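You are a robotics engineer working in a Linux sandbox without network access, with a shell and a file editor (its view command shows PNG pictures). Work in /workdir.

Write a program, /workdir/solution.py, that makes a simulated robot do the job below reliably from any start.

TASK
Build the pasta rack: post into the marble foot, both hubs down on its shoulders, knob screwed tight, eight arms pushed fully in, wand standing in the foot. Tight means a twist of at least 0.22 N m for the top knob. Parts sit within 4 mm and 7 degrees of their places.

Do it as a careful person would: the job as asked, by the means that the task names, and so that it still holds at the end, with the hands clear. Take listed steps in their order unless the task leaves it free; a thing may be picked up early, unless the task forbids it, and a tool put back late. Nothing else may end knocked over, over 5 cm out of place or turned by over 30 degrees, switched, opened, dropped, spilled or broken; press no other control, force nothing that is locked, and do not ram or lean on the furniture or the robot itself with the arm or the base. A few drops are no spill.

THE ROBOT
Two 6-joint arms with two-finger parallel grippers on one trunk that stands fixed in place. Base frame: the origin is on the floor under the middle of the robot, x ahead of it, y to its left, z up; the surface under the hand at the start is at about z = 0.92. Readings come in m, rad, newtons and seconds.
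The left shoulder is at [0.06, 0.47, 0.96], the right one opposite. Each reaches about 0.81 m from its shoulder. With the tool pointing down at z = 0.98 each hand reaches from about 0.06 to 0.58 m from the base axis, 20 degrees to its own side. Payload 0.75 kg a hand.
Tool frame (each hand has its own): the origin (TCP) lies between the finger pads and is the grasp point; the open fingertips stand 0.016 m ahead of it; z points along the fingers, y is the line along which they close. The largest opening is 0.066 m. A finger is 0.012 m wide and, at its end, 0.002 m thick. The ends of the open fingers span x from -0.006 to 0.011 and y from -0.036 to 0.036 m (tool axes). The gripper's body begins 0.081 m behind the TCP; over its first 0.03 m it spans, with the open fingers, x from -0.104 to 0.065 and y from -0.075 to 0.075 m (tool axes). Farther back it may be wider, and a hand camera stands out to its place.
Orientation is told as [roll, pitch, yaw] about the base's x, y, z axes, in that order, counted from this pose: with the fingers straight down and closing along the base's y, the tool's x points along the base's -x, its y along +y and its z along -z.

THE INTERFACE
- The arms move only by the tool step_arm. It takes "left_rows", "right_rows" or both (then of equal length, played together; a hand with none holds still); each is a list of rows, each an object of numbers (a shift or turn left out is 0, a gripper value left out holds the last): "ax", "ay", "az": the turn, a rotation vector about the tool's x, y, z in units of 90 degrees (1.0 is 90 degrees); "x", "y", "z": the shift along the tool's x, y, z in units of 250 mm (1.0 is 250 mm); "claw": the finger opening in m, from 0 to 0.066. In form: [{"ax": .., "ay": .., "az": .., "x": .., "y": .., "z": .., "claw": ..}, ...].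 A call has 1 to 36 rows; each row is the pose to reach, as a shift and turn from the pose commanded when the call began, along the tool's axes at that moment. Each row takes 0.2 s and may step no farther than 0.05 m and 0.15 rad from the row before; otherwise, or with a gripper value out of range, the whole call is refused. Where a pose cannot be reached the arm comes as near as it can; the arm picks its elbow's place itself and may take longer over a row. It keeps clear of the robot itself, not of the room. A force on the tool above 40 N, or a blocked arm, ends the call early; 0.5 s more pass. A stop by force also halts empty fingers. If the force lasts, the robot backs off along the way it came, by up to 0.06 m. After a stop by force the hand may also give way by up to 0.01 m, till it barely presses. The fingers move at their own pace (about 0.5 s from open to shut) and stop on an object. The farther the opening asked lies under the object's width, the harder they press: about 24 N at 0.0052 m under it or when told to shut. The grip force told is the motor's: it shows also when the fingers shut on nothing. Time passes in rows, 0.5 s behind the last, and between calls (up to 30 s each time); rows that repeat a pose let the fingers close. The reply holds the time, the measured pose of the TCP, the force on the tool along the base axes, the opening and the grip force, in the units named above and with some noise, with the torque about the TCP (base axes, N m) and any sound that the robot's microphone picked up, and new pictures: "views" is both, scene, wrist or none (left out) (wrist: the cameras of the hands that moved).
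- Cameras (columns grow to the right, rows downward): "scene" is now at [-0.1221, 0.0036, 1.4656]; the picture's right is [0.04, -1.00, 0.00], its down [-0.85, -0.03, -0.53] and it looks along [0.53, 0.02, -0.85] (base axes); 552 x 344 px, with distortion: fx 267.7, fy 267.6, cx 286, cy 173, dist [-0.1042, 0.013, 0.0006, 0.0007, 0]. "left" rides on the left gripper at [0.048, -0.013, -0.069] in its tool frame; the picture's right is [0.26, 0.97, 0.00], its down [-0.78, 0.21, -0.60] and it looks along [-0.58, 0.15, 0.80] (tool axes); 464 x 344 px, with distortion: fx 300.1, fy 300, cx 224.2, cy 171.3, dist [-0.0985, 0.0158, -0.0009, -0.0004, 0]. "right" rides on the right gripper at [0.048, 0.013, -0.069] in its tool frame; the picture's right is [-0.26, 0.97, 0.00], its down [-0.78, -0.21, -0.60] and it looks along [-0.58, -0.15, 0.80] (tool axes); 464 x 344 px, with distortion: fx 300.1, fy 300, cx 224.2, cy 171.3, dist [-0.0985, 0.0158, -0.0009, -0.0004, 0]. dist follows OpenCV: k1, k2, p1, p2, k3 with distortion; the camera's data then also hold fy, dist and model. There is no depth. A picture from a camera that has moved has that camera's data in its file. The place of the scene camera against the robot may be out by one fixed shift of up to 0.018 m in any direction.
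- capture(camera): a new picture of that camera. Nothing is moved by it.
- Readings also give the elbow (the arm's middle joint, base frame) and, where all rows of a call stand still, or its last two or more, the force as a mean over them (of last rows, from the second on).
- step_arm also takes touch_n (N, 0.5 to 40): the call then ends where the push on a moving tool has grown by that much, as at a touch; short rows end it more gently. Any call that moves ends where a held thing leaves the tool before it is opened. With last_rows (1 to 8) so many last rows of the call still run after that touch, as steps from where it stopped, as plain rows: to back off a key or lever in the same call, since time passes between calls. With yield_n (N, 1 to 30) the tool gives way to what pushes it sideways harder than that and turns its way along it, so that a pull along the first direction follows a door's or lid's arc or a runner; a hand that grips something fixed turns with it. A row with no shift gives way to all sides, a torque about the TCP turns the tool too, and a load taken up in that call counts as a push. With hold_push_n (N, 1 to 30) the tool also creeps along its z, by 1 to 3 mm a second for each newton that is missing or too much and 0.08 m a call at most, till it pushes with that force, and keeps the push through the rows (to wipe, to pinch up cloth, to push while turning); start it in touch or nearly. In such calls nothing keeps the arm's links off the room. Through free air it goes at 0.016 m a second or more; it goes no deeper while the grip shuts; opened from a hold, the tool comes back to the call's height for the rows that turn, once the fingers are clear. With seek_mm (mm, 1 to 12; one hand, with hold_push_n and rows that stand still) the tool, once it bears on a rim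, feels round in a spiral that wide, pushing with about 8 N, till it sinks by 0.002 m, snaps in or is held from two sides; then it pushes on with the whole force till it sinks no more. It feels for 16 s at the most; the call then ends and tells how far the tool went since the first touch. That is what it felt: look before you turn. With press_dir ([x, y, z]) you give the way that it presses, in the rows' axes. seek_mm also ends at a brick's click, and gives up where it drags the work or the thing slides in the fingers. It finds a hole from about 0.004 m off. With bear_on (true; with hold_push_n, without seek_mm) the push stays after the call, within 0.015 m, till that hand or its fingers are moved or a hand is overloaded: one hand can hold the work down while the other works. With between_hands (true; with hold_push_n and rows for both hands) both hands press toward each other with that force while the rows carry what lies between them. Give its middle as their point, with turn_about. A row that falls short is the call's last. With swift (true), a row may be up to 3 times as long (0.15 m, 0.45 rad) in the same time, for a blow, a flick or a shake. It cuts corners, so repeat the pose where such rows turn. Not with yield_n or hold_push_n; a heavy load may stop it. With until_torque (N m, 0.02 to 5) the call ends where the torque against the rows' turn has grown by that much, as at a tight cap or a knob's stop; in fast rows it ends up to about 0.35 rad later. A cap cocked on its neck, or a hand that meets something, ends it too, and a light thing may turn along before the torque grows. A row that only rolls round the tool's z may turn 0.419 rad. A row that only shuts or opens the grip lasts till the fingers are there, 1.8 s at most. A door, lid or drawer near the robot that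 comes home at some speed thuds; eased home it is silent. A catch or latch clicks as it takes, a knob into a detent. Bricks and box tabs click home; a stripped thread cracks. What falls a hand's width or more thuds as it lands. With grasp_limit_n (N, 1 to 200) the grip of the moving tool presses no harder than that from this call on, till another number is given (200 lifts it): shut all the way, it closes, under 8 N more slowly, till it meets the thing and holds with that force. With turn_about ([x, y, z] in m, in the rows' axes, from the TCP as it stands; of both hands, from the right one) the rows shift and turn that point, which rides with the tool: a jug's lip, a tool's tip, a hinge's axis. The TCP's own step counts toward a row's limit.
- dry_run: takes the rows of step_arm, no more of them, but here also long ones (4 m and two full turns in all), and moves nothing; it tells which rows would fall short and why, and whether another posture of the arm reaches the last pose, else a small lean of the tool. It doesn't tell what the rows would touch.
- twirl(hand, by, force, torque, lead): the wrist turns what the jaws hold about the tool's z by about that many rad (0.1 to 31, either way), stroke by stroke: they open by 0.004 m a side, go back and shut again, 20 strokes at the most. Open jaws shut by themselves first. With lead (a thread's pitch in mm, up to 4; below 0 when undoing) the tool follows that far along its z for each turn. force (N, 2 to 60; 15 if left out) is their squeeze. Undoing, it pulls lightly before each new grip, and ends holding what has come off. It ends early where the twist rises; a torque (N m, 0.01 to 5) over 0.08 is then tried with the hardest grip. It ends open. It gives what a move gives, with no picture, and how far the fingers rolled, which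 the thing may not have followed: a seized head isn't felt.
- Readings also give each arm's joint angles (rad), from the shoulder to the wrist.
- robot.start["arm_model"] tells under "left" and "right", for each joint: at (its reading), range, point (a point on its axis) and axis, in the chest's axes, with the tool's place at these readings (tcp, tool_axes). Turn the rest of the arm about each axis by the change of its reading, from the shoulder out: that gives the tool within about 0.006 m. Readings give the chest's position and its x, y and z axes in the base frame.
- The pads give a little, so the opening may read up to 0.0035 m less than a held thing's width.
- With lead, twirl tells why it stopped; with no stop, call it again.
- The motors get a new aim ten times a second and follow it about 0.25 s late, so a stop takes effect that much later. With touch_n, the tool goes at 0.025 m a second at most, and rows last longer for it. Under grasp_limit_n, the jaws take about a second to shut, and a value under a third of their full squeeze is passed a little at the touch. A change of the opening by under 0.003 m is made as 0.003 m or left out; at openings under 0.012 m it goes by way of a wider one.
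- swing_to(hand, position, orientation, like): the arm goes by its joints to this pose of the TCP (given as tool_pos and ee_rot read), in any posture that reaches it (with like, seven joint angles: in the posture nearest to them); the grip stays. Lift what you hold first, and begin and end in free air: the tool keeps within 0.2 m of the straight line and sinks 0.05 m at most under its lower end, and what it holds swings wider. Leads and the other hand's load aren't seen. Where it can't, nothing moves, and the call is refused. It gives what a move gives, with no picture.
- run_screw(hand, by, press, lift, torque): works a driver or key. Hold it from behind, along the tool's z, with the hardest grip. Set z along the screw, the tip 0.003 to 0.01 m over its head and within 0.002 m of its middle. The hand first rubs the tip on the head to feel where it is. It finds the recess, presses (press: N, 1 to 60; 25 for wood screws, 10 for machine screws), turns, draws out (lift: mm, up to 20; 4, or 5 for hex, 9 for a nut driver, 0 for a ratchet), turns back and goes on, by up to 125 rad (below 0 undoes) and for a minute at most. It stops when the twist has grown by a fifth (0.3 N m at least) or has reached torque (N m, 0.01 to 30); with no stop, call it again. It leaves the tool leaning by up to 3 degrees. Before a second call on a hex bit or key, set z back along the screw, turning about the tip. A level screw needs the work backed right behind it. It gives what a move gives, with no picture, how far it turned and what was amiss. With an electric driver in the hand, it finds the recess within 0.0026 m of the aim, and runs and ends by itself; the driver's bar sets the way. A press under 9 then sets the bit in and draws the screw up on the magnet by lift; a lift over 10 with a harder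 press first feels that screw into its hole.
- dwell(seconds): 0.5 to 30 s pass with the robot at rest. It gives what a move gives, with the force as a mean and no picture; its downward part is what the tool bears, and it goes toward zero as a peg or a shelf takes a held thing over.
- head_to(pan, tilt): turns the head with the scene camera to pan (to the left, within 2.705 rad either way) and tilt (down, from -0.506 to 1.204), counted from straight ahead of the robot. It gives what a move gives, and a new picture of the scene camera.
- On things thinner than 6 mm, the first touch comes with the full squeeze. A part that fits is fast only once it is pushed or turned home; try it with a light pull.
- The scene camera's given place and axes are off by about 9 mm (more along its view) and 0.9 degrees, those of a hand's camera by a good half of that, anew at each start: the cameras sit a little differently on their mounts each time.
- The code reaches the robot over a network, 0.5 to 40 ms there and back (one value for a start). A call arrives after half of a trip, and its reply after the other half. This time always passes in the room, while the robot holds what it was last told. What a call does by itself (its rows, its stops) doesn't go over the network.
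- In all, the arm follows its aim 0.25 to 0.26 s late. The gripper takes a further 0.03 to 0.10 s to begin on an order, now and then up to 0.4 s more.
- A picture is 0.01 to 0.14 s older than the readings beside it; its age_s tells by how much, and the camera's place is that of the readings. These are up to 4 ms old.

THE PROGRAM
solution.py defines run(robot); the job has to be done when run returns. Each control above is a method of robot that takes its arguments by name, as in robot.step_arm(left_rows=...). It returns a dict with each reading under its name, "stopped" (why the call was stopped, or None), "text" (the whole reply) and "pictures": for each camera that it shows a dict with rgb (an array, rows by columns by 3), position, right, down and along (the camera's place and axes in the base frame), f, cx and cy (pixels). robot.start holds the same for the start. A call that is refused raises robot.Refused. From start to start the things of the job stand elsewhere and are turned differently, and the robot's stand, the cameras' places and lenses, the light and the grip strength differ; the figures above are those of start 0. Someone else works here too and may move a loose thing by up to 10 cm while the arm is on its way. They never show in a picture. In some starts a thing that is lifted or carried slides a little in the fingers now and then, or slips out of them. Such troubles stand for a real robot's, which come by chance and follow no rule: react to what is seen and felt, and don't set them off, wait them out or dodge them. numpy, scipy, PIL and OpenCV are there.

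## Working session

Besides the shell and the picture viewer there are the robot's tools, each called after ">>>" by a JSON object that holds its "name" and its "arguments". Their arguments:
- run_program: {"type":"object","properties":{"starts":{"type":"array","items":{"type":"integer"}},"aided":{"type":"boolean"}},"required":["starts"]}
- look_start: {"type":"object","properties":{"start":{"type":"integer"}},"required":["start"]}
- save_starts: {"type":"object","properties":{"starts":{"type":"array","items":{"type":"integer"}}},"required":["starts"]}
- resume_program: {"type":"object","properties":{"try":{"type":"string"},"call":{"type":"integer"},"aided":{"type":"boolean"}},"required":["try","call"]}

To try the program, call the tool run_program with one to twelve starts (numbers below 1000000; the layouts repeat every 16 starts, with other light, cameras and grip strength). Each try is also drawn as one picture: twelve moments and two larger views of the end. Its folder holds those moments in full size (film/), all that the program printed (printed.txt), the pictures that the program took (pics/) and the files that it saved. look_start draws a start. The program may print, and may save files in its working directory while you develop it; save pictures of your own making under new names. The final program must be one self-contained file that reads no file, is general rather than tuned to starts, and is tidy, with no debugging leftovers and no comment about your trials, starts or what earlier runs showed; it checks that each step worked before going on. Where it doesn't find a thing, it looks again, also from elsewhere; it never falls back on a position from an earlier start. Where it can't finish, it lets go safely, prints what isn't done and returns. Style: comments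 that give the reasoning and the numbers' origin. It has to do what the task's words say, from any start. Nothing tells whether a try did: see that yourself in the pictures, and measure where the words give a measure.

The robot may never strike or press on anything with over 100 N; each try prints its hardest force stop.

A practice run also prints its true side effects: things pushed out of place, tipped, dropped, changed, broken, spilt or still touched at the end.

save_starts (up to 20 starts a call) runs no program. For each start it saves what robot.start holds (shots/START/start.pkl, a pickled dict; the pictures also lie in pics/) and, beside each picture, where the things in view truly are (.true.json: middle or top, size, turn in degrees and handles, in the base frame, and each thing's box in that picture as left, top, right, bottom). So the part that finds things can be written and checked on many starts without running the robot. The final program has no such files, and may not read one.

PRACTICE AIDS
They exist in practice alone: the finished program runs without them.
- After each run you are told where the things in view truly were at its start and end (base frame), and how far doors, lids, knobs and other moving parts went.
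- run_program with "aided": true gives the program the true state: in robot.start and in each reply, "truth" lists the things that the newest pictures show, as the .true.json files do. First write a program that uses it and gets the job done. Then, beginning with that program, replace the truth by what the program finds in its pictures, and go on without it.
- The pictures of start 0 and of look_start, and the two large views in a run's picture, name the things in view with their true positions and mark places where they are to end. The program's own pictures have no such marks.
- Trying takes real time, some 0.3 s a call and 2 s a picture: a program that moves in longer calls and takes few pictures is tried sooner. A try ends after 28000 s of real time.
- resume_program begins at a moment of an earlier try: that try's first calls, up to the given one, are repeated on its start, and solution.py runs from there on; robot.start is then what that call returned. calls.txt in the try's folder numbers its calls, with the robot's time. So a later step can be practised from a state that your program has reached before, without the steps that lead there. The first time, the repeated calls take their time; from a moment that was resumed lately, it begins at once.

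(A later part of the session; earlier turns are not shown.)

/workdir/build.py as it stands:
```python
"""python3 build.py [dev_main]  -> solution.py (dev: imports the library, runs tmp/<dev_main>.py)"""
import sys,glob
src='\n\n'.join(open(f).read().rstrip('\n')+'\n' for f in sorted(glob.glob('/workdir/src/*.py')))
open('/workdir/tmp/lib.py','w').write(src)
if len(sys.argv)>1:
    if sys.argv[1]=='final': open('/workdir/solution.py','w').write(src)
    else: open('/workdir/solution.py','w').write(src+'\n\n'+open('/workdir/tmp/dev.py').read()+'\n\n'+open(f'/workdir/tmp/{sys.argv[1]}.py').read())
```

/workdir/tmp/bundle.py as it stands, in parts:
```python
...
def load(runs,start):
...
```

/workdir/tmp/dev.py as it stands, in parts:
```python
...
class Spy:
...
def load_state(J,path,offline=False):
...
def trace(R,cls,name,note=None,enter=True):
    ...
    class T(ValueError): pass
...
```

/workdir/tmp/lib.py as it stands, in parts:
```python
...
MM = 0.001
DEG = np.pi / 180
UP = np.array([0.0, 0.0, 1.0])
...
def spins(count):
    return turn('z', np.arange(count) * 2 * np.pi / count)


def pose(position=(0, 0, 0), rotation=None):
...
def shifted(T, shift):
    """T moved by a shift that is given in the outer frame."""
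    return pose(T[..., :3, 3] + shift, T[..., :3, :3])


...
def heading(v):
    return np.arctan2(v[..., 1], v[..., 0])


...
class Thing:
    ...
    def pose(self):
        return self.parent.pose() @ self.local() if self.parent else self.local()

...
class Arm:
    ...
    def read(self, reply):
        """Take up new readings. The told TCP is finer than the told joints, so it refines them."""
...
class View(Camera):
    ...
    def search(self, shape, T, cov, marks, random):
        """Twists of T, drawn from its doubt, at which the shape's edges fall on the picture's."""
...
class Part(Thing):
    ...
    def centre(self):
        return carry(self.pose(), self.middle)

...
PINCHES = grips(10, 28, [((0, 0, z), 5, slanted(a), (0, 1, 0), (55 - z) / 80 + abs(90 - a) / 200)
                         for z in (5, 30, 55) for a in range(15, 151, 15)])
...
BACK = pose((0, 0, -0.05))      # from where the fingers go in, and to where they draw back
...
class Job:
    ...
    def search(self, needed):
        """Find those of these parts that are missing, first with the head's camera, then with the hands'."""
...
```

```bash
cd /workdir && cat src/i_hands.py
```

```text
# ---------------------------------------------------------------------------------------------
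# Handling: going places, watching, picking up, handing over and putting in.
# ---------------------------------------------------------------------------------------------

Choice = namedtuple('Choice', 'score arm grips grip tool q placed', defaults=[None])
HOME = np.array([-0.1, -0.6, 1.75, 0.0, 1.7, 0.0])      # folded over the arm's own side of the table
BACK = pose((0, 0, -0.05))      # from where the fingers go in, and to where they draw back
LIFT = 0.065 * UP
HAND_OVER_COST, PUT_DOWN_COST = 0.7, 2.0      # against scores of 1 (barely) to 3 (with ease)


class Lost(Stuck):
    def __init__(self, thing):
        super().__init__(f'the {thing.name} is not where it was')
        self.thing = thing


class Hands:
    def __init__(self, robot):
        self.robot, self.random, self.belief = robot, np.random.default_rng(0), Belief()
        self.arms = [Arm(self.belief, 'left'), Arm(self.belief, 'right')]
        self.motion = Motion(robot, self.arms)
        self.kit = Kit(self.belief)
        self.things = self.kit.parts
        self.eyes = Eyes(robot, self.belief, self.arms, self.things, self.random)
        self.headroom = 0.09        # kept free over the whole table, for what isn't known of it
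        self.kept_free = []         # boxes that one arm is about to pass through while the other watches
        self.whim = 0.0             # chance in the choice of grips, so that a new try isn't the same

    def other(self, arm):
        return self.arms[arm is self.arms[0]]

    def held(self, arm):
        return [thing for thing in self.things if thing.parent is arm]

    # ----- going places -----

    def space(self, arm, width=None, loads=None, touched=(), without=(), alone=False, high=False):
        """What is in an arm's way. Alone: as if the other arm had made room; high: with headroom."""
        mate = self.other(arm)
        obstacles = [boxes_of(WORKTOP, pose(high * self.headroom * UP)), boxes_of(ROOM, np.eye(4)), *self.kept_free]
        if not any(thing.pose()[0, 3] > 0.5 and thing.parent is None for thing in touched):
            obstacles.append(boxes_of(BACK_ROW, np.eye(4)))
        obstacles += [boxes_of(thing.shape, thing.pose()) for thing in self.things
                      if thing.known and thing not in (*touched, *without) and thing.parent not in (arm, alone and mate)]
        obstacles.append(boxes_of(PLINTH, mate.shoulder) if alone else arm_boxes(mate, mate.q, mate.width))
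        if loads is None:
            loads = [(thing.shape, thing.local()) for thing in self.held(arm)]
        return Space(arm, obstacles, arm.width if width is None else width, loads,
                     [boxes_of(thing.shape, thing.pose()) for thing in touched])

    def make_room(self, arm, postures, width=None, loads=None):
        """Send the other arm home if it is near any of these postures."""
        near, free = (self.space(arm, width, loads, alone=alone) for alone in (False, True))
        mate = self.other(arm)
        near.obstacles = arm_boxes(mate, mate.q, mate.width)
        if (near.gaps(postures) < np.clip(free.gaps(postures), 0.025, 0.03)).any():
            self.go(mate, HOME, shoo=False)

    def go(self, arm, q, width=None, shoo=True):
        """Go to a posture by a free way; the fingers take their new width on it."""
        self.back_off(arm, 0.5 * MM)
        widest = max(arm.width, width or 0)
        ends = np.array([arm.q, q])
        high = (self.space(arm, widest, high=True).gaps(ends) >= np.minimum(self.space(arm, widest).gaps(ends), 3 * MM)).all()
        for margin in (0.022, 0.012, 0.006):
            way = self.space(arm, widest, high=high and margin > 0.02).route(arm.q, q, margin, self.random)
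            if way:
                arm.claw = width or arm.claw
                return self.motion.travel(arm, way)
            if shoo:
                self.go(self.other(arm), HOME, shoo=False)
        raise Stuck(f'no free way for the {arm.name} arm')

    def back_off(self, arm, room):
        """If the hand has less room than this, go 50 mm the straight way that frees it best."""
        space, tool = self.space(arm), arm.pose()
        if space.gaps(arm.q)[0] < room:
            ways = np.vstack([-tool[:3, 2], UP, unit(self.random.normal(size=(40, 3)))])
            q = arm.solve_near(shifted(tool, ways[:, None] * np.linspace(0.01, 0.05, 5)[:, None]), arm.q)
            reached = np.isfinite(q).all((1, 2))
            if reached.any():
                gaps = space.gaps(q[reached].reshape(-1, 6)).reshape(-1, 5)
                merit = np.minimum(gaps, 5 * MM).sum(1) + 0.3 * gaps[:, -1] - 0.02 * ways[reached] @ tool[:3, 2]
                self.motion.follow(arm, q[reached][merit.argmax()], learn=0)

    def rate(self, arm, stations, fine=3):
        """Score tool poses. Each station is (its n tool poses, the space there); the arm has to go
        through all in one posture. Gives the indices that work, their first postures and scores."""
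        q = arm.solve(stations[0][0]).reshape(-1, 6)
        index = np.arange(len(q)) // 2
        first, ease = q, arm.ease(q)
        passed = []
        for tools, _ in stations:
            keep = ease > 0.02
            index, first, passed = index[keep], first[keep], [p[keep] for p in passed]
            q = arm.solve_near(tools[index], q[keep])
            ease, passed = np.minimum(ease[keep], arm.ease(q)), passed + [q]
        gap = np.where(ease > 0.02, FAR, -1.0)
        for q, (_, space) in zip(passed, stations):
            if (gap > 0).any():
                gap[gap > 0] = np.minimum(gap[gap > 0], space.gaps(q[gap > 0], fine))
        keep = gap > 3 * MM
        score = np.sqrt(np.minimum(gap[keep] / 0.02, 1)) * 1.5 + np.sqrt(np.minimum(ease[keep] / 0.35, 1)) * 1.5
        score += self.whim * self.random.normal(size=len(score))
        return index[keep], first[keep], score - 0.15 * abs(first[keep] - arm.q) @ SWEEP

    def choices(self, arm, grips_, tools, stations):
        """The best choice for each grip, of tool poses (likenesses x grips)."""
        tools = tools.reshape(-1, 4, 4)
        index, q, score = self.rate(arm, stations(tools))
        grip = index % len(grips_.poses)
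        best = {}
        for k in np.argsort(score):
            best[grip[k]] = Choice(score[k] - grips_.costs[grip[k]], arm, grips_, grip[k], tools[index[k]], q[k])
        return best

    def picks(self, part, level=True):
        """The best choice of each arm for each grip. Pads that don't come level tilt what lies on something."""
        picks = []
        for arm, grips_ in product(self.arms, part.grips):
            tools = part.pose() @ part.alike[:, None] @ grips_.poses
            tools[(abs(tools[..., 2, 1]) > 0.1) & level, :3, 3] = np.nan
            space = self.space(arm, grips_.opening, (), touched=[part], alone=True)
            picks += self.choices(arm, grips_, tools, lambda T: [
                (T @ BACK @ BACK, space), (T @ BACK, space), (T @ pose((0, 0, -0.02)), space), (T, space),
                (shifted(T, LIFT), space)]).values()
        return picks

    def seat_choices(self, arm, part, seat, grips_):
        goal = seat.parent.pose() @ seat.local
        out = goal[:3, 2] * (seat.gates[0] + 0.02)
        space = self.space(arm, grips_.opening, (), without=[part], alone=True)
        choices = self.choices(arm, grips_, goal @ part.alike[:, None] @ grips_.poses, lambda T: [
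            (shifted(T, out), space), (shifted(T, out / 2), space), (T, space), (T @ BACK, space)])
        # The nearer the grip is to the end that goes in, the less a small turn in the fingers matters.
        return {k: choice._replace(score=choice.score - 6 * norm(carry(inverse(choice.tool) @ goal, seat.mouth)))
                for k, choice in choices.items()}

    # ----- watching -----

    def watch(self, arm, thing, other, point, enough, anew=False):
        """Look with a free hand from the most telling sides, till the thing's place against the
        other is known well enough at this point, or can't be known better. Gives those that were seen.
        Anew: not from where the hand has just looked."""
        things, seen, latest = [thing, other], set(), []
        for count in range(5):
            rows = self.eyes.doubt_between(thing, other, point)
            if latest == things and self.eyes.doubt(rows) < enough:
                break
            if arm.claw < WIDE_OPEN and self.space(arm, WIDE_OPEN).gaps(arm.q)[0] > 3 * MM:
                self.motion.fingers(arm, WIDE_OPEN, 1)
            for distances in ((0.14, 0.26), (0.2, 0.42)):
                postures = self.viewpoints(arm, point, distances)
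                postures = postures[abs(postures - arm.q) @ SWEEP > 0.12 * (anew or count > 0)]
                if len(postures) > 10:
                    break
            camera = self.eyes.camera(arm)
            left = np.array([self.eyes.doubt_after(camera, arm, q, things, rows) for q in postures])
            if not len(left) or (latest == things and left.min() > 0.88 * self.eyes.doubt(rows)):
                break
            costs = np.log(np.maximum(left, 0.7 * enough)) + 0.25 * abs(postures - arm.q) @ SWEEP
            self.go_to_look(arm, postures[costs.argmin()])
            latest = self.eyes.look(arm, things, 9 if count and latest != things else 3)
            seen.update(latest)
        return seen

    def face(self, eye, point, sights):
        """Turn a hand's camera on a point, along one of these directions as far as may be. Gives whether it can."""
        postures = self.viewpoints(eye, point, (0.2, 0.32))
        if len(postures):
            along = ((eye.pose(postures) @ eye.lens())[:, :3, 2] @ np.transpose(sights)).max(1)
            self.go_to_look(eye, postures[(along + 0.08 * self.random.normal(size=len(postures))).argmax()])
        return len(postures) > 0

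    def go_to_look(self, eye, q):
        """Empty fingers open wide, out of their camera's way; a hand that holds something isn't disturbed."""
        self.go(eye, q, None if self.held(eye) else WIDE_OPEN, shoo=not self.held(self.other(eye)))

    def examine(self, part):
        """Look at a held part from across the pads, till it shows how it lies between them."""
        eye, tool = self.other(part.parent), part.parent.pose()
        for _ in range(4):
            if self.face(eye, tool[:3, 3], [tool[:3, 1], -tool[:3, 1]]) and self.eyes.look(eye, [part], 9):
                return

    def survey(self, eye, part):
        """Look from both sides at a part that was found from above. That tells how high it lies,
        and whether it is the part at all: the edge of a board may pass for a rod in one view."""
        def shows(side):
            if not self.face(eye, part.centre(), [unit(side * across - UP)]):
                return False
            view = self.eyes.capture(eye)
            return self.eyes.measure(view, part, 3) and Plan(view).contrast(part, part.pose()) > 0.15
        across = turn('z', heading(part.pose()[:3, 2]))[:3, 1]
        return all(shows(side) or shows(side) for side in (1, -1))

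    def viewpoints(self, arm, point, distances, count=100):
        """Free postures whose camera has the point in the clear part of its picture."""
        n = 3000
        out = unit(self.random.normal(size=(n, 3)) + 0.5 * UP)
        cameras = pose(point + self.random.uniform(*distances, (n, 1)) * out, axes_along(-out, self.random.normal(size=(n, 3))))
        q = arm.solve(cameras @ turn('x', -self.random.uniform(0.05, 0.3, n)) @ inverse(arm.lens())).reshape(-1, 6)
        q = q[arm.ease(q) > 0]
        q = q[np.argsort(abs(q - arm.q) @ SWEEP * self.random.uniform(0, 1, len(q)))][:8 * count]
        return q[self.space(arm, WIDE_OPEN, high=True).gaps(q) > 0.018][:count] if len(q) else q

    def glance(self, suspect=None):
        """Ask the head's camera whether something has been moved. An arm may hide a part from it, so
        only a part that shows better elsewhere counts. Nothing else is learnt from so far away."""
        def quality(members):
            fits = [eyes.match(view, member, 1)[0] for member in members]
            return np.mean([fit.quality for fit in fits if fit] or [1])
        eyes = self.eyes
        view = eyes.capture(eyes.head)
        for part in filter(Part.lies_as_usual, self.things):
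            # The rest is known by its rods, and it takes three of them to tell it from stray ones.
            load = [other for other in self.things if other.parent is part]
            members = [part] if part.stuff else load * (len(load) > 2)
            here, before, take_back = quality(members), part.centre(), eyes.remember()
            if (here < eyes.GOOD or part is suspect) and find(eyes, view, part):
                if 8 * MM < norm(part.centre() - before) < 0.15 and quality(members) > here + 0.05:
                    raise Stuck(f'the {part.name} has been moved')
                take_back()

    # ----- gripping -----

    def grasp(self, part, choice):
        """Shut the fingers that are round a part, and see by their width that they have it."""
        arm = choice.arm
        self.motion.fingers(arm, 0.0, 5)
        if abs(arm.width + 1.5 * MM - choice.grips.width) > 3 * MM:
            self.let_go(arm)
            raise Lost(part)
        if part is self.kit.post and part.parent is None:
            self.glance(part)       # the hand's camera sees only its long edges, and not where along them it is
        arm.held_width = arm.width
        part.clasp(arm, self.between_pads(part, choice))

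    @staticmethod
    def between_pads(part, choice):
        """A part's pose in the tool's axes, once the pads have centred and squared it."""
        nominal = inverse(choice.tool) @ choice.placed
        slip = twist_between(np.eye(4), inverse(choice.arm.pose()) @ part.pose() @ inverse(nominal)) * [1, 0, 1, 0, 1, 0]
        return twisted(np.eye(4), slip) @ nominal

    def close_in(self, part, choice):
        """From its stand-off, bring the open fingers round a part, as that is seen on the way.
        Gives the choice, moved to where the part was found to be."""
        arm, grip = choice.arm, inverse(choice.placed) @ choice.tool
        arm.claw = arm.opening = choice.grips.opening
        snug = choice.grips.opening - choice.grips.width < 4 * MM
        for attempt in range(4):
            # Just short of where the fingertips come level with the part.
            short = pose((0, 0, -self.clearance(part, grip, choice.grips)))
            self.motion.glide(arm, part.pose() @ grip @ short)
            if snug or attempt:
                self.sighted(arm, part)
            self.motion.settle(arm, part.pose() @ grip @ short, 0.4 * MM if snug else 1.2 * MM, tries=7)
            # In two halves, so that a fingertip that lands on the part doesn't press hard.
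            goal = part.pose() @ grip
            if all(self.reaches(arm, T) for T in (goal @ pose(short[:3, 3] / 2), goal)):
                self.motion.settle(arm, goal, 1.2 * MM, tries=2)
                if choice.grips.press:
                    self.motion.glide(arm, goal @ pose(choice.grips.press * UP), 0.003, hold=1, learn=0)
                return choice._replace(placed=part.pose(), tool=goal)
            self.motion.glide(arm, part.pose() @ grip @ short @ pose((0, 0, -0.005)), learn=0)
            part.loosen(2)
        raise Lost(part)

    def reaches(self, arm, goal):
        self.motion.glide(arm, goal, 0.005, hold=1, learn=0)
        return self.motion.miss(arm, goal) < 3.5 * MM

    @staticmethod
    def clearance(part, grip, grips_):
        backs = np.arange(0.01, 0.05, 0.002)
        fingers = hand_boxes(grip @ pose(-backs[:, None] * UP), grips_.width - 4 * MM)[1]
        return backs[min((gaps_between(fingers, boxes_of(part.shape, np.eye(4))) < 2 * MM).sum(), len(backs) - 1)]

    def sighted(self, arm, part):
        """See that a part is where the hand was sent, and that it lies still."""
        planned = part.pose() @ pose(part.middle)
        for _ in range(3):
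            before = part.centre()
            if not self.eyes.look(arm, [part], 9):
                raise Lost(part)
            change = twist_between(planned, part.pose() @ pose(part.middle))
            if norm(change[:3]) > 0.018 or norm(change[3:]) > 15 * DEG:
                raise Stuck(f'the {part.name} has moved')
            if norm(part.centre() - before) < 5 * MM:
                break

    def widest(self, arm, tool, like, opening):
        """The opening to wait with before a grip. Wide open fingers leave their camera the best view."""
        postures = np.array([like] + [self.posture(arm, tool @ T, like) for T in (BACK, pose((0, 0, -0.035)))])
        return WIDE_OPEN if self.space(arm, WIDE_OPEN).gaps(postures).min() > 0.005 else opening

    def approach(self, part, choice):
        """Bring the open hand before a part, and see from there where exactly that is."""
        arm = choice.arm
        self.make_room(arm, np.array([choice.q, self.posture(arm, choice.tool, choice.q)]), WIDE_OPEN)
        self.go(arm, choice.q, self.widest(arm, choice.tool, choice.q, choice.grips.opening))
        self.glance()
        self.motion.glide(arm, choice.tool @ BACK, 0.02)
        self.sighted(arm, part)

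    def take(self, part, choice):
        """Grip a part where it is."""
        placed = part.pose()
        self.approach(part, choice)
        self.grasp(part, self.close_in(part, choice._replace(placed=placed)))

    def pick(self, part, choice):
        self.take(part, choice)
        self.motion.glide(choice.arm, shifted(choice.arm.pose(), LIFT))
        self.check_held(choice.arm, part)

    def holds(self, arm):
        """Whether the fingers are still as far apart as the part kept them."""
        if arm.aim is None:
            self.motion.fingers(arm, arm.claw)      # a stop may have halted them
        return arm.width > arm.held_width - 3 * MM

    def check_held(self, arm, part):
        if not self.holds(arm):
            raise Stuck(f'the {part.name} has slipped out of the fingers')

    def offers(self, part, local, holding, wishes):
        """The ways in which the other hand gets past the one that holds the part at local with one
        of these grips: (the wish, the taker's pose in the giver's frame, its merit)."""
        offers = []
        giver = joined([boxes for T, width in ((np.eye(4), holding.width), (np.eye(4), holding.opening), (BACK, holding.opening))
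                        for boxes in hand_boxes(T, width)])
        for wish in wishes:
            tools = local @ part.alike @ wish.grips.poses[wish.grip]
            gap = np.full(len(tools), FAR)
            for T, width in ((np.eye(4), wish.grips.width), (np.eye(4), wish.grips.opening), (BACK, wish.grips.opening)):
                if (gap > 0).any():
                    gap[gap > 0] = np.minimum(gap[gap > 0], gaps_between(joined(hand_boxes(tools[gap > 0] @ T, width)), giver))
            offers += [(wish, T, wish.score + np.sqrt(min(g / 0.012, 1)) - 1) for T, g in zip(tools, gap) if g > 3 * MM]
        return offers

    def meeting(self, part, wishes):
        """Postures for both arms in which the other takes the part with one of the wished grips."""
        giver, taker, local = part.parent, self.other(part.parent), part.local()
        offers = self.offers(part, local, self.actual_grip(part), wishes)
        if not offers:
            return None
        n = 40000
        merit, relative = np.array([o[2] for o in offers]), np.array([o[1] for o in offers])
        odds = np.exp(3 * (merit - merit.max()))
        which = self.random.choice(len(offers), n, p=odds / odds.sum())
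        # Over the table, so that what slips there doesn't fall off it.
        gives = pose(self.random.uniform((0.28, -0.25, 1.0), (0.45, 0.25, 1.2), (n, 3)), Rotation.random(n, self.random).as_matrix())
        takes = gives @ relative[which]
        keep = (gives[:, 1, 2] * giver.side > 0) & (takes[:, 1, 2] * taker.side > 0)
        gives, takes, which = gives[keep], takes[keep], which[keep]
        keep = (giver.ease(giver.solve(gives)).max(1) > 0.15) & (taker.ease(taker.solve(takes)).max(1) > 0.15)
        gives, takes, which = gives[keep][:500], takes[keep][:500], which[keep][:500]
        giving, taking = self.space(giver, alone=True), self.space(taker, WIDE_OPEN, (), alone=True)
        first = self.rate(giver, [(gives, giving), (gives @ BACK, giving)], 0.5)
        second = self.rate(taker, [(takes @ BACK, taking), (takes, taking)], 0.5)
        i, j = np.nonzero(first[0][:, None] == second[0])
        scores = first[2][i] + second[2][j] + merit[which[first[0][i]]]
        for k in np.argsort(-scores)[:30]:
            index, q_give, q_take = first[0][i[k]], first[1][i[k]], second[1][j[k]]
            q_at = taker.solve_near(takes[index], q_take)
            frames = taker.frames(np.array([q_take, q_at]))
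            links_ = joined([boxes_of(UPPER_ARM, frames[1]), boxes_of(FOREARM, frames[2])])
            if gaps_between(links_, arm_boxes(giver, q_give, giver.width)).min() > 0.03:
                return q_give, offers[which[index]][0]._replace(tool=takes[index], q=q_take, placed=gives[index] @ local)
        return None

    def hand_over(self, part, q_give, choice):
        giver, taker = part.parent, choice.arm
        grip = inverse(choice.placed) @ choice.tool
        self.make_room(giver, q_give)
        self.go(giver, q_give)
        self.check_held(giver, part)
        part.loosen(1)
        self.eyes.look(giver, [part], 9)
        q = self.posture(taker, part.pose() @ grip @ BACK, choice.q)
        self.go(taker, q, self.widest(taker, part.pose() @ grip, q, choice.grips.opening), shoo=False)
        self.sighted(taker, part)
        self.grasp(part, self.close_in(part, choice))
        self.let_go(giver)
        self.check_held(taker, part)

    def posture(self, arm, tool, like):
        q = arm.solve_near(tool, like)
        if np.isnan(q).any():
            raise Stuck(f'out of the {arm.name} arm\'s reach')
        return q

    def let_go(self, arm):
        self.motion.fingers(arm, arm.opening)
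        self.motion.glide(arm, arm.pose() @ BACK, 0.008)

    def actual_grip(self, part):
        arm = part.parent
        return Grips(inverse(part.local())[None], np.zeros(1), arm.width, arm.opening)

    def best_pick(self, part, places):
        """The pick that does best together with what follows it: seating, a hand-over or a new pick."""
        def value(pick):
            return pick.score + max(c.score - PUT_DOWN_COST * (c.arm is not pick.arm or c.grips is not pick.grips or c.grip != pick.grip)
                                    for c in places)
        picks = self.picks(part) or self.picks(part, level=False)
        best = max(picks, key=value, default=None)
        worth = value(best) if best else -np.inf
        for pick in sorted(picks, key=lambda c: -c.score)[:12]:
            wishes = [c for c in places if c.arm is not pick.arm and pick.score + c.score - HAND_OVER_COST > worth][:20]
            for _, _, merit in self.offers(part, inverse(pick.grips.poses[pick.grip]), pick.grips, wishes):
                if pick.score + merit - HAND_OVER_COST > worth:
                    best, worth = pick, pick.score + merit - HAND_OVER_COST
        return best, worth

    def put_down(self, part, places=()):
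        """Lay a part down; if it is still to go to one of these places, where it is best picked for that."""
        arm, local, n = part.parent, part.local(), 300
        spots = pose(self.random.uniform((0.3, -0.5, 0), (0.48, 0.5, 0), (n, 3))) @ turn('z', self.random.uniform(0, 2 * np.pi, n))
        options = []
        # A perch is the best place. Where the fingers reach under a part, it has to drop the last 10 mm;
        # the worst is on its side, for there it may roll.
        ways = [(0.3, 0, *self.kit.perches(part)), (-0.7, 10 * MM, None, spots @ part.restings[0])]
        ways += [(-0.7 * (k > 0), 0, None, spots @ T) for k, T in enumerate(part.restings)]
        for worth, drop, support, lying in ways:
            others = [boxes_of(t.shape, t.pose()) for t in self.things if t.known and t not in (part, support)]
            lying = lying[gaps_between(boxes_of(part.shape, lying), joined(others)) > 0.015]
            lying = self.random.permutation((lying[:, None] @ part.alike).reshape(-1, 4, 4))[:1000]
            tools, space = shifted(lying @ inverse(local), drop * UP), self.space(arm, arm.opening, (), alone=True)
            index, q, score = self.rate(arm, [(shifted(tools, LIFT), space), (tools, space), (tools @ BACK, space)])
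            for k in np.argsort(-score)[:40:8]:
                take_back = self.eyes.remember()
                part.lay(lying[index[k]], 1)
                options.append((score[k] + worth + (self.best_pick(part, places)[1] if places else 0), lying[index[k]], drop, q[k]))
                take_back()
        if not options:
            raise Stuck(f'no place to put the {part.name} down')
        _, T, drop, q = max(options, key=lambda option: option[0])
        tool = shifted(T @ inverse(local), drop * UP)
        self.make_room(arm, np.array([q, self.posture(arm, tool, q)]))
        self.go(arm, q)
        self.check_held(arm, part)
        self.motion.glide(arm, shifted(tool, 8 * MM * UP), hold=1)
        self.motion.glide(arm, shifted(tool, -1.5 * MM * UP), 0.003, hold=1, learn=0)
        part.lay(T, 2)
        self.let_go(arm)

    def fetch(self, part, seat):
        """Get the part into a hand that can put it in its seat. Gives the choice for that."""
        places = sorted((c for arm, grips_ in product(self.arms, part.grips) if not grips_.press
                         for c in self.seat_choices(arm, part, seat, grips_).values()), key=lambda c: -c.score)
        if not places:
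            raise Stuck(f'neither hand reaches the seat of the {part.name}')
        for changes in range(4):
            if part.parent not in self.arms:
                choice, _ = self.best_pick(part, places)
                if not choice:
                    raise Stuck(f'neither hand can take the {part.name}')
                self.pick(part, choice)
            own = self.seat_choices(part.parent, part, seat, self.actual_grip(part)).get(0)
            least = own.score + HAND_OVER_COST + 0.3 + changes if own else -np.inf
            meeting = self.meeting(part, [c for c in places if c.arm is not part.parent and c.score > least][:30])
            if meeting:
                self.hand_over(part, *meeting)
            elif own:
                return own
            else:
                self.put_down(part, places)
        raise Stuck(f'no grip to put the {part.name} in with')
```

```bash
cd /workdir && ls tmp/*.py | head -100 | tr '\n' ' '; echo; grep -n " inspect" runs/029_start76/trace.txt | head; ls runs/029_start76/state_* | tail -4; grep -l "load_state" tmp/*.py | tr '\n' ' '; echo; cat tmp/pinch*.py 2>/dev/null | head -40
```

```text
tmp/a.py tmp/a_math.py tmp/b2.py tmp/bundle.py tmp/dev.py tmp/e1.py tmp/e2.py tmp/e3.py tmp/ed.py tmp/em.py tmp/em2.py tmp/em3.py tmp/end30.py tmp/fin.py tmp/fin2.py tmp/fing.py tmp/full.py tmp/g1.py tmp/geo.py tmp/gs.py tmp/inj.py tmp/kin.py tmp/kp.py tmp/lastpics.py tmp/lib.py tmp/lib_023.py tmp/m1.py tmp/m2.py tmp/m3.py tmp/m4.py tmp/mock.py tmp/mv.py tmp/o1.py tmp/o10.py tmp/o2.py tmp/o3.py tmp/o4.py tmp/o5.py tmp/o6.py tmp/o7.py tmp/o8.py tmp/o9.py tmp/off.py tmp/plot.py tmp/q1.py tmp/q2.py tmp/q3.py tmp/q4.py tmp/q5.py tmp/r1.py tmp/sheet.py tmp/solution_030.py tmp/st.py tmp/tl.py tmp/ts.py tmp/v1.py tmp/v2.py tmp/v3.py tmp/vis0.py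 tmp/w1.py tmp/w2.py tmp/x1.py tmp/x2.py tmp/x3.py tmp/x4.py 
718:1392  2274s  168c inspect 
runs/029_start76/state_1192.pkl
runs/029_start76/state_1260.pkl
runs/029_start76/state_1319.pkl
runs/029_start76/state_1392.pkl
tmp/dev.py tmp/g1.py tmp/q1.py tmp/q2.py tmp/q4.py tmp/v1.py 
```

```bash
cd /workdir && cat src/e_motion.py; sed -n '/^class Space/,$p' src/d_space.py | head -90; grep -n -A22 "def hand_boxes" src/*.py
```

```text
# ---------------------------------------------------------------------------------------------
# Moving. A joint stands still while its aim moves within a band of friction, and trails the aim
# by that band's edge. So every aim is set ahead by the edge, and the edges are learnt as it goes.
# ---------------------------------------------------------------------------------------------

class Motion:
    BAND = np.array([0.002, 0.013, 0.007, 0.002, 0.004, 0.002])     # half its width, in rad
    STILL = 0.00015 / SWEEP

    def __init__(self, robot, arms):
        self.robot, self.arms = robot, arms
        self.reply = None
        self.edges = {arm: np.zeros((2, 6)) for arm in arms}        # learnt, going up and down
        self.ways = {arm: np.zeros(6) for arm in arms}
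        self.take(robot.start)

    def take(self, reply):
        self.reply = reply
        for arm in self.arms:
            arm.read(reply)

    def lag(self, arm, q, ways):
        """Reading minus aim for joints that have last moved these ways (1, -1 or 0: not known)."""
        _, _, fore, rolled, _, tool = links(arm.side, q)
        out = [float(f[:3, 3] @ turn('z', arm.side * q[0])[:3, 0]) for f in (fore, rolled, tool)]
        sag = np.array([0, 0.02 * out[0] + 0.02 * out[1] + 0.012 * out[2], 0.0065, 0, 0, 0])
        up, down = self.edges[arm]
        return sag - ways * self.BAND + (up + down) / 2 + ways * (up - down) / 2

    def told_pose(self, arm, q):
        return arm.shoulder @ links(arm.side, q)[-1]

    def sync(self, arm):
        """Make the aim known again: swing_to is the one call that takes it outright."""
        aim = np.clip(arm.q - self.lag(arm, arm.q, np.zeros(6)), LOWEST, HIGHEST)
        T = self.told_pose(arm, aim)
        angles = Rotation.from_matrix(T[:3, :3] @ FINGERS_DOWN).as_euler('xyz')
        try:
            self.take(self.robot.swing_to(hand=arm.name, position=T[:3, 3].tolist(), orientation=angles.tolist(),
                                          like=np.insert(aim, 2, 0.0).tolist()))
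        except self.robot.Refused:
            aim = arm.q.copy()      # which is where a stop leaves it
        arm.aim, self.ways[arm] = aim, np.zeros(6)

    def play(self, arm, aims, **options):
        """Send joint aims as rows, split to stay under 0.05 m and 0.15 rad a row and 36 a call."""
        rows = [arm.aim]
        for aim in aims:
            step = twist_between(self.told_pose(arm, rows[-1]), self.told_pose(arm, aim))
            count = int(max(norm(step[:3]) / 0.04, norm(step[3:]) / 0.125, abs(aim - rows[-1]).max() / 0.16)) + 1
            rows += list(np.linspace(rows[-1], aim, count + 1)[1:])
        views = options.pop('views', 'none')
        for first in range(1, len(rows), 36):
            batch = np.array(rows[first:first + 36])
            steps = twist_between(self.told_pose(arm, arm.aim), self.told_pose(arm, batch))
            steps /= [0.25] * 3 + [np.pi / 2] * 3
            sent = [dict(zip(('x', 'y', 'z', 'ax', 'ay', 'az'), step.tolist()), claw=arm.claw) for step in steps]
            self.take(self.robot.step_arm(**{arm.name + '_rows': sent}, **options,
                                          views=views if first + 36 >= len(rows) else 'none'))
            arm.aim = batch[-1]
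            short = any(key.startswith(arm.name + ' hand') for key in self.reply)
            if self.reply['stopped'] or short or abs(arm.q - arm.aim).max() > 0.3:
                arm.aim, self.ways[arm] = None, np.zeros(6)
                raise Stuck(f'the {arm.name} arm was stopped: {self.reply["stopped"] or "out of reach"}')

    def follow(self, arm, path, hold=0, learn=0.6, **options):
        """Lead the joints through these readings, one row each, then hold still for some rows."""
        if arm.aim is None:
            self.sync(arm)
        at, aim, ways, aims = arm.q, arm.aim, self.ways[arm], []
        for q in path:
            moves = abs(q - at) > self.STILL
            ways = np.where(moves, np.sign(q - at), ways)
            aim, at = np.where(moves, q - self.lag(arm, q, ways), aim), np.where(moves, q, at)
            aims.append(aim)
        moved, travel = at != arm.q, norm(at - arm.q)
        self.play(arm, aims + [aim] * hold, **options)
        self.ways[arm] = ways
        surprise = np.where(moved, arm.q - aim - self.lag(arm, arm.q, ways), 0) * learn
        # After a long way the sag has changed, which moves both edges; else only the one in use.
        shared = min(travel / 0.5, 0.7)
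        self.edges[arm] += surprise * np.array([np.where(ways > 0, 1, shared), np.where(ways < 0, 1, shared)])
        self.edges[arm] = np.clip(self.edges[arm], -0.025, 0.025)

    def travel(self, arm, way, **options):
        """Go along a planned way, with a halt at each corner so that it isn't cut."""
        path = []
        for a, b in zip(way, way[1:]):
            tools = self.told_pose(arm, np.linspace(a, b, 9))
            steps = twist_between(tools[:-1], tools[1:])
            count = int(8 * max(norm(steps[:, :3]).max() / 0.036, norm(steps[:, 3:]).max() / 0.115)) + 2
            path += [a + (b - a) * t for t in np.r_[0.3, 1:count, count - 0.3, count, count] / count]
        self.follow(arm, path, **options)

    def line(self, arm, goal, step):
        """Readings along the straight way to a true pose, in steps (m) of at most this length."""
        start = arm.pose()
        whole = twist_between(start, goal)
        count = int(max(norm(whole[:3]), 0.2 * norm(whole[3:])) / step) + 1
        path = [arm.q]
        for T in twisted(start, np.arange(1, count + 1)[:, None] / count * whole):
            path.append(arm.solve_near(T, path[-1]))
        if np.isnan(path).any():
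            raise Stuck(f'the {arm.name} arm cannot go straight to its goal')
        return path[1:]

    def glide(self, arm, goal, step=0.012, **options):
        self.follow(arm, self.line(arm, goal, step), **options)

    def miss(self, arm, goal, point=(0, 0, 0)):
        """How far a point that rides with the tool is from its goal; 1 degree counts as 1.5 mm."""
        tool = arm.pose()
        return max(norm(carry(tool, point) - carry(goal, point)), norm(twist_between(tool, goal)[3:]) * 1.5 * MM / DEG)

    def settle(self, arm, goal, within=0.4 * MM, point=(0, 0, 0), tries=5):
        for _ in range(tries):
            if self.miss(arm, goal, point) < within:
                break
            self.glide(arm, goal, hold=1)

    def fingers(self, arm, width, rows=3, **options):
        if arm.aim is None:
            self.sync(arm)
        arm.claw = float(np.clip(width, 0, WIDE_OPEN))
        self.play(arm, [arm.aim] * rows, **options)
class Space:
    """What one arm may bump into, with the fingers this wide and these (shape, pose) loads."""

    def __init__(self, arm, obstacles, width, loads=(), touched=()):
        self.arm, self.width, self.loads = arm, width, loads
        self.obstacles = joined(obstacles)
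        self.touched = joined(touched) if touched else None     # these only fingers and load may touch
        self.plinth = boxes_of(PLINTH, arm.shoulder)

    def gaps(self, q, fine=1):
        """The least gap at each posture; that of fingers and load counts fine times."""
        frames = self.arm.frames(np.atleast_2d(q))
        body, fingers = hand_boxes(frames[-1], self.width)
        upper, fore = boxes_of(UPPER_ARM, frames[1]), boxes_of(FOREARM, frames[2])
        loads = [boxes_of(shape, frames[-1] @ T) for shape, T in self.loads]
        hand = joined([body, fingers] + loads)
        gaps = [gaps_between(joined([upper, fore, body]), self.obstacles),
                gaps_between(joined([fingers] + loads), self.obstacles) * fine,
                gaps_between(hand, self.plinth), gaps_between(hand, upper)]
        if loads:
            gaps.append(gaps_between(joined(loads), fore))
        if self.touched:
            gaps.append(gaps_between(joined([upper, fore, body]), self.touched))
        return np.min(gaps, 0)

    def route(self, start, goal, margin, random):
        """Joint angles to go by, from start to goal (RRT-connect, then shortcuts), or None."""
        ends = np.array([start, goal])
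        at_ends = np.minimum(self.gaps(ends) - 1.5 * MM, margin)

        def free(a, b):
            q = np.linspace(a, b, int(abs(b - a) @ SWEEP / 0.012) + 2)
            # Near its ends a way may be as tight as they are.
            from_ends = abs(q[:, None] - ends) @ SWEEP
            needed = np.minimum(margin, (at_ends + 0.1 * np.maximum(from_ends - 0.03, 0)).min(1))
            return all((self.gaps(q[part]) >= needed[part]).all()
                       for part in (slice(2, None, 5), np.arange(len(q)) % 5 != 2) if len(q[part]))

        if free(start, goal):
            return [start, goal]
        trees = [([start], [None]), ([goal], [None])]
        for attempt in range(900):
            (nodes, parents), (others, _) = trees[attempt % 2], trees[1 - attempt % 2]
            wish = np.clip(start + random.random() * (goal - start) + random.normal(size=6) * ROAM, LOWEST, HIGHEST)
            near = int((abs(nodes - wish) @ SWEEP).argmin())
            new = nodes[near] + (wish - nodes[near]) * min(1, random.uniform(0.05, 0.4) / (abs(wish - nodes[near]) @ SWEEP))
            if not free(nodes[near], new):
                continue
            nodes.append(new)
            parents.append(near)
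            meet = int((abs(others - new) @ SWEEP).argmin())
            if free(new, others[meet]):
                way = []
                for (nodes, parents), k in zip(trees, (len(nodes) - 1, meet)[::1 - 2 * (attempt % 2)]):
                    way.reverse()
                    while k is not None:
                        way.append(nodes[k])
                        k = parents[k]
                return self.shortened(way, free)
        return None

    @staticmethod
    def shortened(way, free):
        short, k = [way[0]], 0
        while k < len(way) - 1:
            k = next(j for j in range(len(way) - 1, k, -1) if j == k + 1 or free(way[k], way[j]))
            short.append(way[k])
        for _ in range(3):
            for k in range(1, len(short) - 1):
                nearer = short[k] + 0.35 * ((short[k - 1] + short[k + 1]) / 2 - short[k])
                if free(short[k - 1], nearer) and free(nearer, short[k + 1]):
                    short[k] = nearer
        return short


SWEEP = np.array([0.6, 0.6, 0.45, 0.2, 0.22, 0.12])     # m that the hand sweeps per rad of each joint
ROAM = np.array([0.4, 0.5, 0.5, 0.8, 0.8, 0.8])
src/d_space.py:46:def hand_boxes(tool, width):
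src/d_space.py-47-    """The gripper's body and its fingers, as two sets."""
src/d_space.py-48-    return boxes_of(GRIPPER, tool), boxes_of(fingers_shape(width), tool)
src/d_space.py-49-
src/d_space.py-50-
src/d_space.py-51-def arm_boxes(arm, q, width):
src/d_space.py-52-    frames = arm.frames(q)
src/d_space.py-53-    return joined([boxes_of(UPPER_ARM, frames[1]), boxes_of(FOREARM, frames[2]), *hand_boxes(frames[-1], width)])
src/d_space.py-54-
src/d_space.py-55-
src/d_space.py-56-class Space:
src/d_space.py-57-    """What one arm may bump into, with the fingers this wide and these (shape, pose) loads."""
src/d_space.py-58-
src/d_space.py-59-    def __init__(self, arm, obstacles, width, loads=(), touched=()):
src/d_space.py-60-        self.arm, self.width, self.loads = arm, width, loads
src/d_space.py-61-        self.obstacles = joined(obstacles)
src/d_space.py-62-        self.touched = joined(touched) if touched else None     # these only fingers and load may touch
src/d_space.py-63-        self.plinth = boxes_of(PLINTH, arm.shoulder)
src/d_space.py-64-
src/d_space.py-65-    def gaps(self, q, fine=1):
src/d_space.py-66-        """The least gap at each posture; that of fingers and load counts fine times."""
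src/d_space.py-67-        frames = self.arm.frames(np.atleast_2d(q))
src/d_space.py-68-        body, fingers = hand_boxes(frames[-1], self.width)
```

```bash
cd /workdir && cat tmp/q4.py | head -30; cat tmp/off.py | head -30; cat > tmp/p1.py <<'EOF'
import sys,glob,re
exec(open('/workdir/tmp/lib.py').read()); exec(open('/workdir/tmp/dev.py').read())
class R: 
    start=pickle.load(open('/workdir/shots/0/start.pkl','rb')); Refused=KeyError; n=0; clock=0
def inspect_state(d):
    n=int(re.search(r'^ *(\d+) .*c inspect',open(d+'/trace.txt').read(),re.M)[1]); return f'{d}/state_{n:04d}.pkl'
def reach(J,rod,P):
    hands,placed,choices=J.hands,rod.pose(),[]
    for arm in J.arms:
        space=hands.space(arm,P.opening,(),touched=[rod],alone=True)
        tools=shifted(placed@spins(24)[:,None]@P.poses,2.5*MM*UP)
        choices+=hands.choices(arm,P,tools,lambda T:[(T@BACK,space),(T,space)]).values()
    return max(choices,key=lambda c:c.score,default=None)
if __name__=='__main__':
  for d in sorted(glob.glob('/workdir/runs/029_start*')+glob.glob('/workdir/runs/026_start*')):
    J=Job(R()); load_state(J,inspect_state(d),True); out=[]
    for rod in J.kit.rods:
        h=heading(rod.pose()[:3,2])/DEG
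        if abs(h)<50:
            c=reach(J,rod,PINCHES); out.append(f"{rod.parent.name[0]}{h:.0f}:"+(f'{c.score:.1f}' if c else 'NONE'))
    print(d[-11:],np.round(J.kit.foot.centre()[:2],2),' '.join(out),flush=True)
EOF
python3 build.py && time python3 tmp/p1.py
```

```text
exec(open('/workdir/tmp/v1.py').read().split("if __name__")[0])
st0=pickle.load(open('/workdir/shots/0/start.pkl','rb'))
def test(run,ns,slides):
    P=pics_of(run); n=min(k for k in P if k>ns and 'scene' in P[k]); out=[]
    for sl in slides:
        R=Replay(st0); R.n=0; J=Job(R); load_state(J,f'{run}/state_{ns:04d}.pkl',True); E=J.eyes; p=J.kit.post
        p.anchor=p.anchor@pose(sl*MM*UP); E.capture=lambda eye: E.camera(eye,picture(P[n])); c=p.centre()
        q0=E.match(E.capture(E.head),p,1)[0].quality
        try: J.hands.glance(p); r='-'
        except Stuck as e: r=f'{str(e)[4:8]}{np.round((p.centre()-c)/MM)}'
        out.append(f'{sl}:{q0:.2f} {r}')
    print(run[-7:],n,' | '.join(out),flush=True)
test('/workdir/runs/025_start54',59,[0])
for s in range(52,64):
    run=f'/workdir/runs/025_start{s}'; test(run,int(sorted(glob.glob(run+'/state_*'))[0][-8:-4]),[0,15,-30,80])
"""Offline replay helpers."""
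import sys; sys.path.insert(0,'/workdir/tmp')
exec(open('/workdir/tmp/lib.py').read()); exec(open('/workdir/tmp/dev.py').read())
class Replay:
    Refused=KeyError
    def __init__(s,start): s.start=start; s.next=None
    def capture(s,camera): return s.next
def scenes():
    for s in range(17,25):
        st,views=pickle.load(open(f'/workdir/runs/019_start{s}/survey.pkl','rb'))
        yield s,st,views,views[0][1]['truth']
    for s in range(16):
        st=pickle.load(open(f'/workdir/shots/{s}/start.pkl','rb'))
        yield s,st,[('scene',st)],truth_things(s)
026_start54 [ 0.42 -0.  ] d39:2.8 p-8:1.8 d-49:2.8
026_start58 [ 0.44 -0.03] d46:2.8 p2:2.2 d-42:2.8
026_start64 [0.39 0.  ] p16:2.9 d-28:2.9
026_start65 [ 0.43 -0.  ] d19:2.4 p-22:2.3
026_start66 [ 0.43 -0.04] d35:2.8 p-5:2.2
026_start67 [ 0.4  -0.01] d49:2.9 p5:2.3 d-41:2.8
026_start68 [0.38 0.  ] p7:2.7 d-37:2.8
026_start69 [0.41 0.01] p24:2.9 d-22:2.7
026_start70 [0.42 0.01] d39:2.9 p-4:2.3 d-47:2.8
026_start71 [ 0.36 -0.01] p11:2.7 d-34:2.8
026_start72 [0.4  0.01] p20:2.8 d-23:2.7
026_start73 [0.42 0.  ] p23:2.9 d-22:2.6
029_start74 [ 0.44 -0.02] d47:2.9 p2:2.5 d-43:2.8
029_start75 [0.42 0.02] d30:2.8 p-17:2.3
029_start76 [ 0.46 -0.02] d36:2.6 p-12:NONE
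029_start77 [ 0.37 -0.01] p49:2.8 d5:2.5 p-43:2.9
029_start78 [ 0.41 -0.04] d42:2.8 p-3:2.6 d-49:2.8
029_start79 [0.4  0.01] d34:2.8 p-11:2.2
029_start80 [0.39 0.  ] p13:2.9 d-27:2.7
029_start81 [ 0.42 -0.  ] d18:2.4 p-23:2.3
029_start82 [ 0.42 -0.03] d39:2.8 p-8:2.1
029_start83 [ 0.4  -0.01] d47:2.9 p4:2.2 d-43:2.8
029_start84 [0.38 0.  ] p7:2.6 d-37:2.8
029_start85 [0.4  0.01] p25:2.9 d-20:2.6
real	0m11.483s
user	0m10.410s
sys	0m1.011s
```

```bash
cd /workdir && grep -n "^HUB\|^ROD\|HUB, \|ROD, \|ROD =" src/b_shapes.py | head -5; cat > tmp/p2.py <<'EOF'
import glob,re,numpy as np
H=[];S=[];L=[]
for f in sorted(glob.glob('/workdir/runs/029_start*/trace.txt')+glob.glob('/workdir/runs/026_start*/trace.txt')):
    rod=False; ph=False; last=None; insp=False
    for l in open(f):
        if ' fit ' in l: rod='fit rod' in l
        if 'c inspect' in l: insp=True
        if not rod and not insp: continue
        if 'push_home' in l and '->' not in l: ph=True
        if ph and (m:=re.search(r'height_in_picture  -> (-?[\d.]+)m',l)): last=float(m[1])
        if 'push_home ->' in l: ph=False; H.append(last)
        if m:=re.search(r'sits rod \d -> (\w+) \[(.*)\]',l):
            v=[float(x) for x in m[2].split()]; (L if insp else S).append(v)
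H,S,L=np.array(H,float),np.array(S),np.array(L)
pc=[2,10,25,50,75,90,98]
print('pushed',len(H),np.percentile(H,pc)); print('just after',len(S),np.percentile(S[:,2],pc),'side',np.percentile(abs(S[:,1]),pc)); print('inspect',len(L),np.percentile(L[:,2],pc),'droop',np.percentile(L[:,0],pc))
for a,b in((-3,0),(0,.6),(.6,1.1),(1.1,1.6),(1.6,2.1),(2.1,5)):
    k=(L[:,2]>=a)&(L[:,2]<b); print(a,b,k.sum(),L[k,0].mean().round(2),L[k,4].mean().round(2))
EOF
python3 tmp/p2.py
cat > tmp/p3.py <<'EOF'
# own measure against truth, for each sits in inspect
import glob,re,json,numpy as np
rows=[]
for f in sorted(glob.glob('/workdir/runs/029_start*/trace.txt')+glob.glob('/workdir/runs/026_start*/trace.txt')):
    T={n:ts for n,ts in map(json.loads,open(f.replace('trace.txt','truth.jsonl')))}
    hd={}; insp=False
    for l in open(f):
        if m:=re.search(r'c fit (rod \d) @(\w+) hub:(-?\d+)',l): hd[m[1]]=(m[2],float(m[3]))
        if 'c inspect' in l: insp=True
        if insp and (m:=re.search(r'^ *(\d+) .*sits (rod \d) -> (\w+) \[(.*)\]',l)):
            v=[float(x) for x in m[4].split()]; ts=T.get(int(m[1]))
            if not ts: continue
            hub=[t for t in ts if t[0]==hd[m[2]][0]+' hub']
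            if not hub: continue
            h=hub[0]
            for t in ts:
                if t[0]!='rack arm': continue
                d=(np.array(t[1])-h[1])*1e3; a=np.degrees(np.arctan2(d[1],d[0]))
                if abs(d[2])<10 and abs((a-hd[m[2]][1]+180)%360-180)<20:
                    r=np.hypot(*d[:2]); e=(a-h[2]+45)%90-45
                    rows.append(v[:3]+[-d[2],r*np.radians(e),r,(t[2]-h[2]+45)%90-45])
R=np.array(rows); print(len(R)); np.set_printoptions(precision=2,suppress=True)
print('side: slope',np.polyfit(R[:,1],R[:,4],1),'resid',np.std(R[:,4]-R[:,1]), 'vs yaw',np.polyfit(R[:,1],R[:,6],1))
for a,b in((-3,0),(0,.6),(.6,1.1),(1.1,1.6),(1.6,2.1),(2.1,5)):
    k=(R[:,2]>=a)&(R[:,2]<b); print(a,b,k.sum(),'true r',R[k,5].mean().round(2),R[k,5].std().round(2),'true droop',R[k,3].mean().round(2))
for a,b in((0,.5),(.5,1),(1,1.5),(1.5,2.2),(2.2,5)):
    k=(abs(R[:,1])>=a)&(abs(R[:,1])<b); print('side',a,b,k.sum(),'true droop',R[k,3].mean().round(2),'r',R[k,5].mean().round(2),'true side',(R[k,4]*np.sign(R[k,1])).mean().round(2))
print(np.percentile(R[:,5],[1,10,25,50,75,90,99]))
EOF
python3 tmp/p3.py
```

```text
98:HUB, HUB_TOP, ROD, WAND, KNOB_TOP = 64, 30, 140, 165, 38
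123:    shape.block(HUB, -HUB_TOP / 2, HUB_TOP / 2, 8, 4, (-HUB_TOP / 2, HUB_TOP / 2))
pushed 206 [-0.4  -0.    0.3   0.6   0.9   1.3   1.97]
just after 194 [-0.2  0.3  0.6  0.8  1.1  1.4  2.2] side [0.    0.1   0.2   0.4   0.8   2.44  3.514]
inspect 438 [-1.078  0.4    0.7    0.9    1.2    1.6    2.5  ] droop [2.1 2.7 3.  3.2 3.4 3.6 4. ]
-3 0 18 2.99 3.21
0 0.6 53 3.02 3.11
0.6 1.1 206 3.12 3.2
1.1 1.6 109 3.16 3.23
1.6 2.1 29 3.42 3.45
2.1 5 17 3.46 3.51
438
side: slope [1.03 0.04] resid 0.761410013697805 vs yaw [ 0.96 -0.01]
-3 0 18 true r 82.83 0.43 true droop 3.28
0 0.6 53 true r 82.79 0.4 true droop 3.15
0.6 1.1 206 true r 82.83 0.45 true droop 3.2
1.1 1.6 109 true r 82.86 0.49 true droop 3.19
1.6 2.1 29 true r 83.33 0.59 true droop 3.45
2.1 5 17 true r 83.25 0.63 true droop 3.65
side 0 0.5 137 true droop 3.23 r 82.84 true side 0.11
side 0.5 1 103 true droop 3.27 r 82.98 true side 0.71
side 1 1.5 75 true droop 3.19 r 82.83 true side 1.33
side 1.5 2.2 51 true droop 3.22 r 82.88 true side 2.01
side 2.2 5 67 true droop 3.27 r 82.97 true side 2.81
[81.78 82.22 82.5  82.87 83.22 83.55 90.8 ]
```

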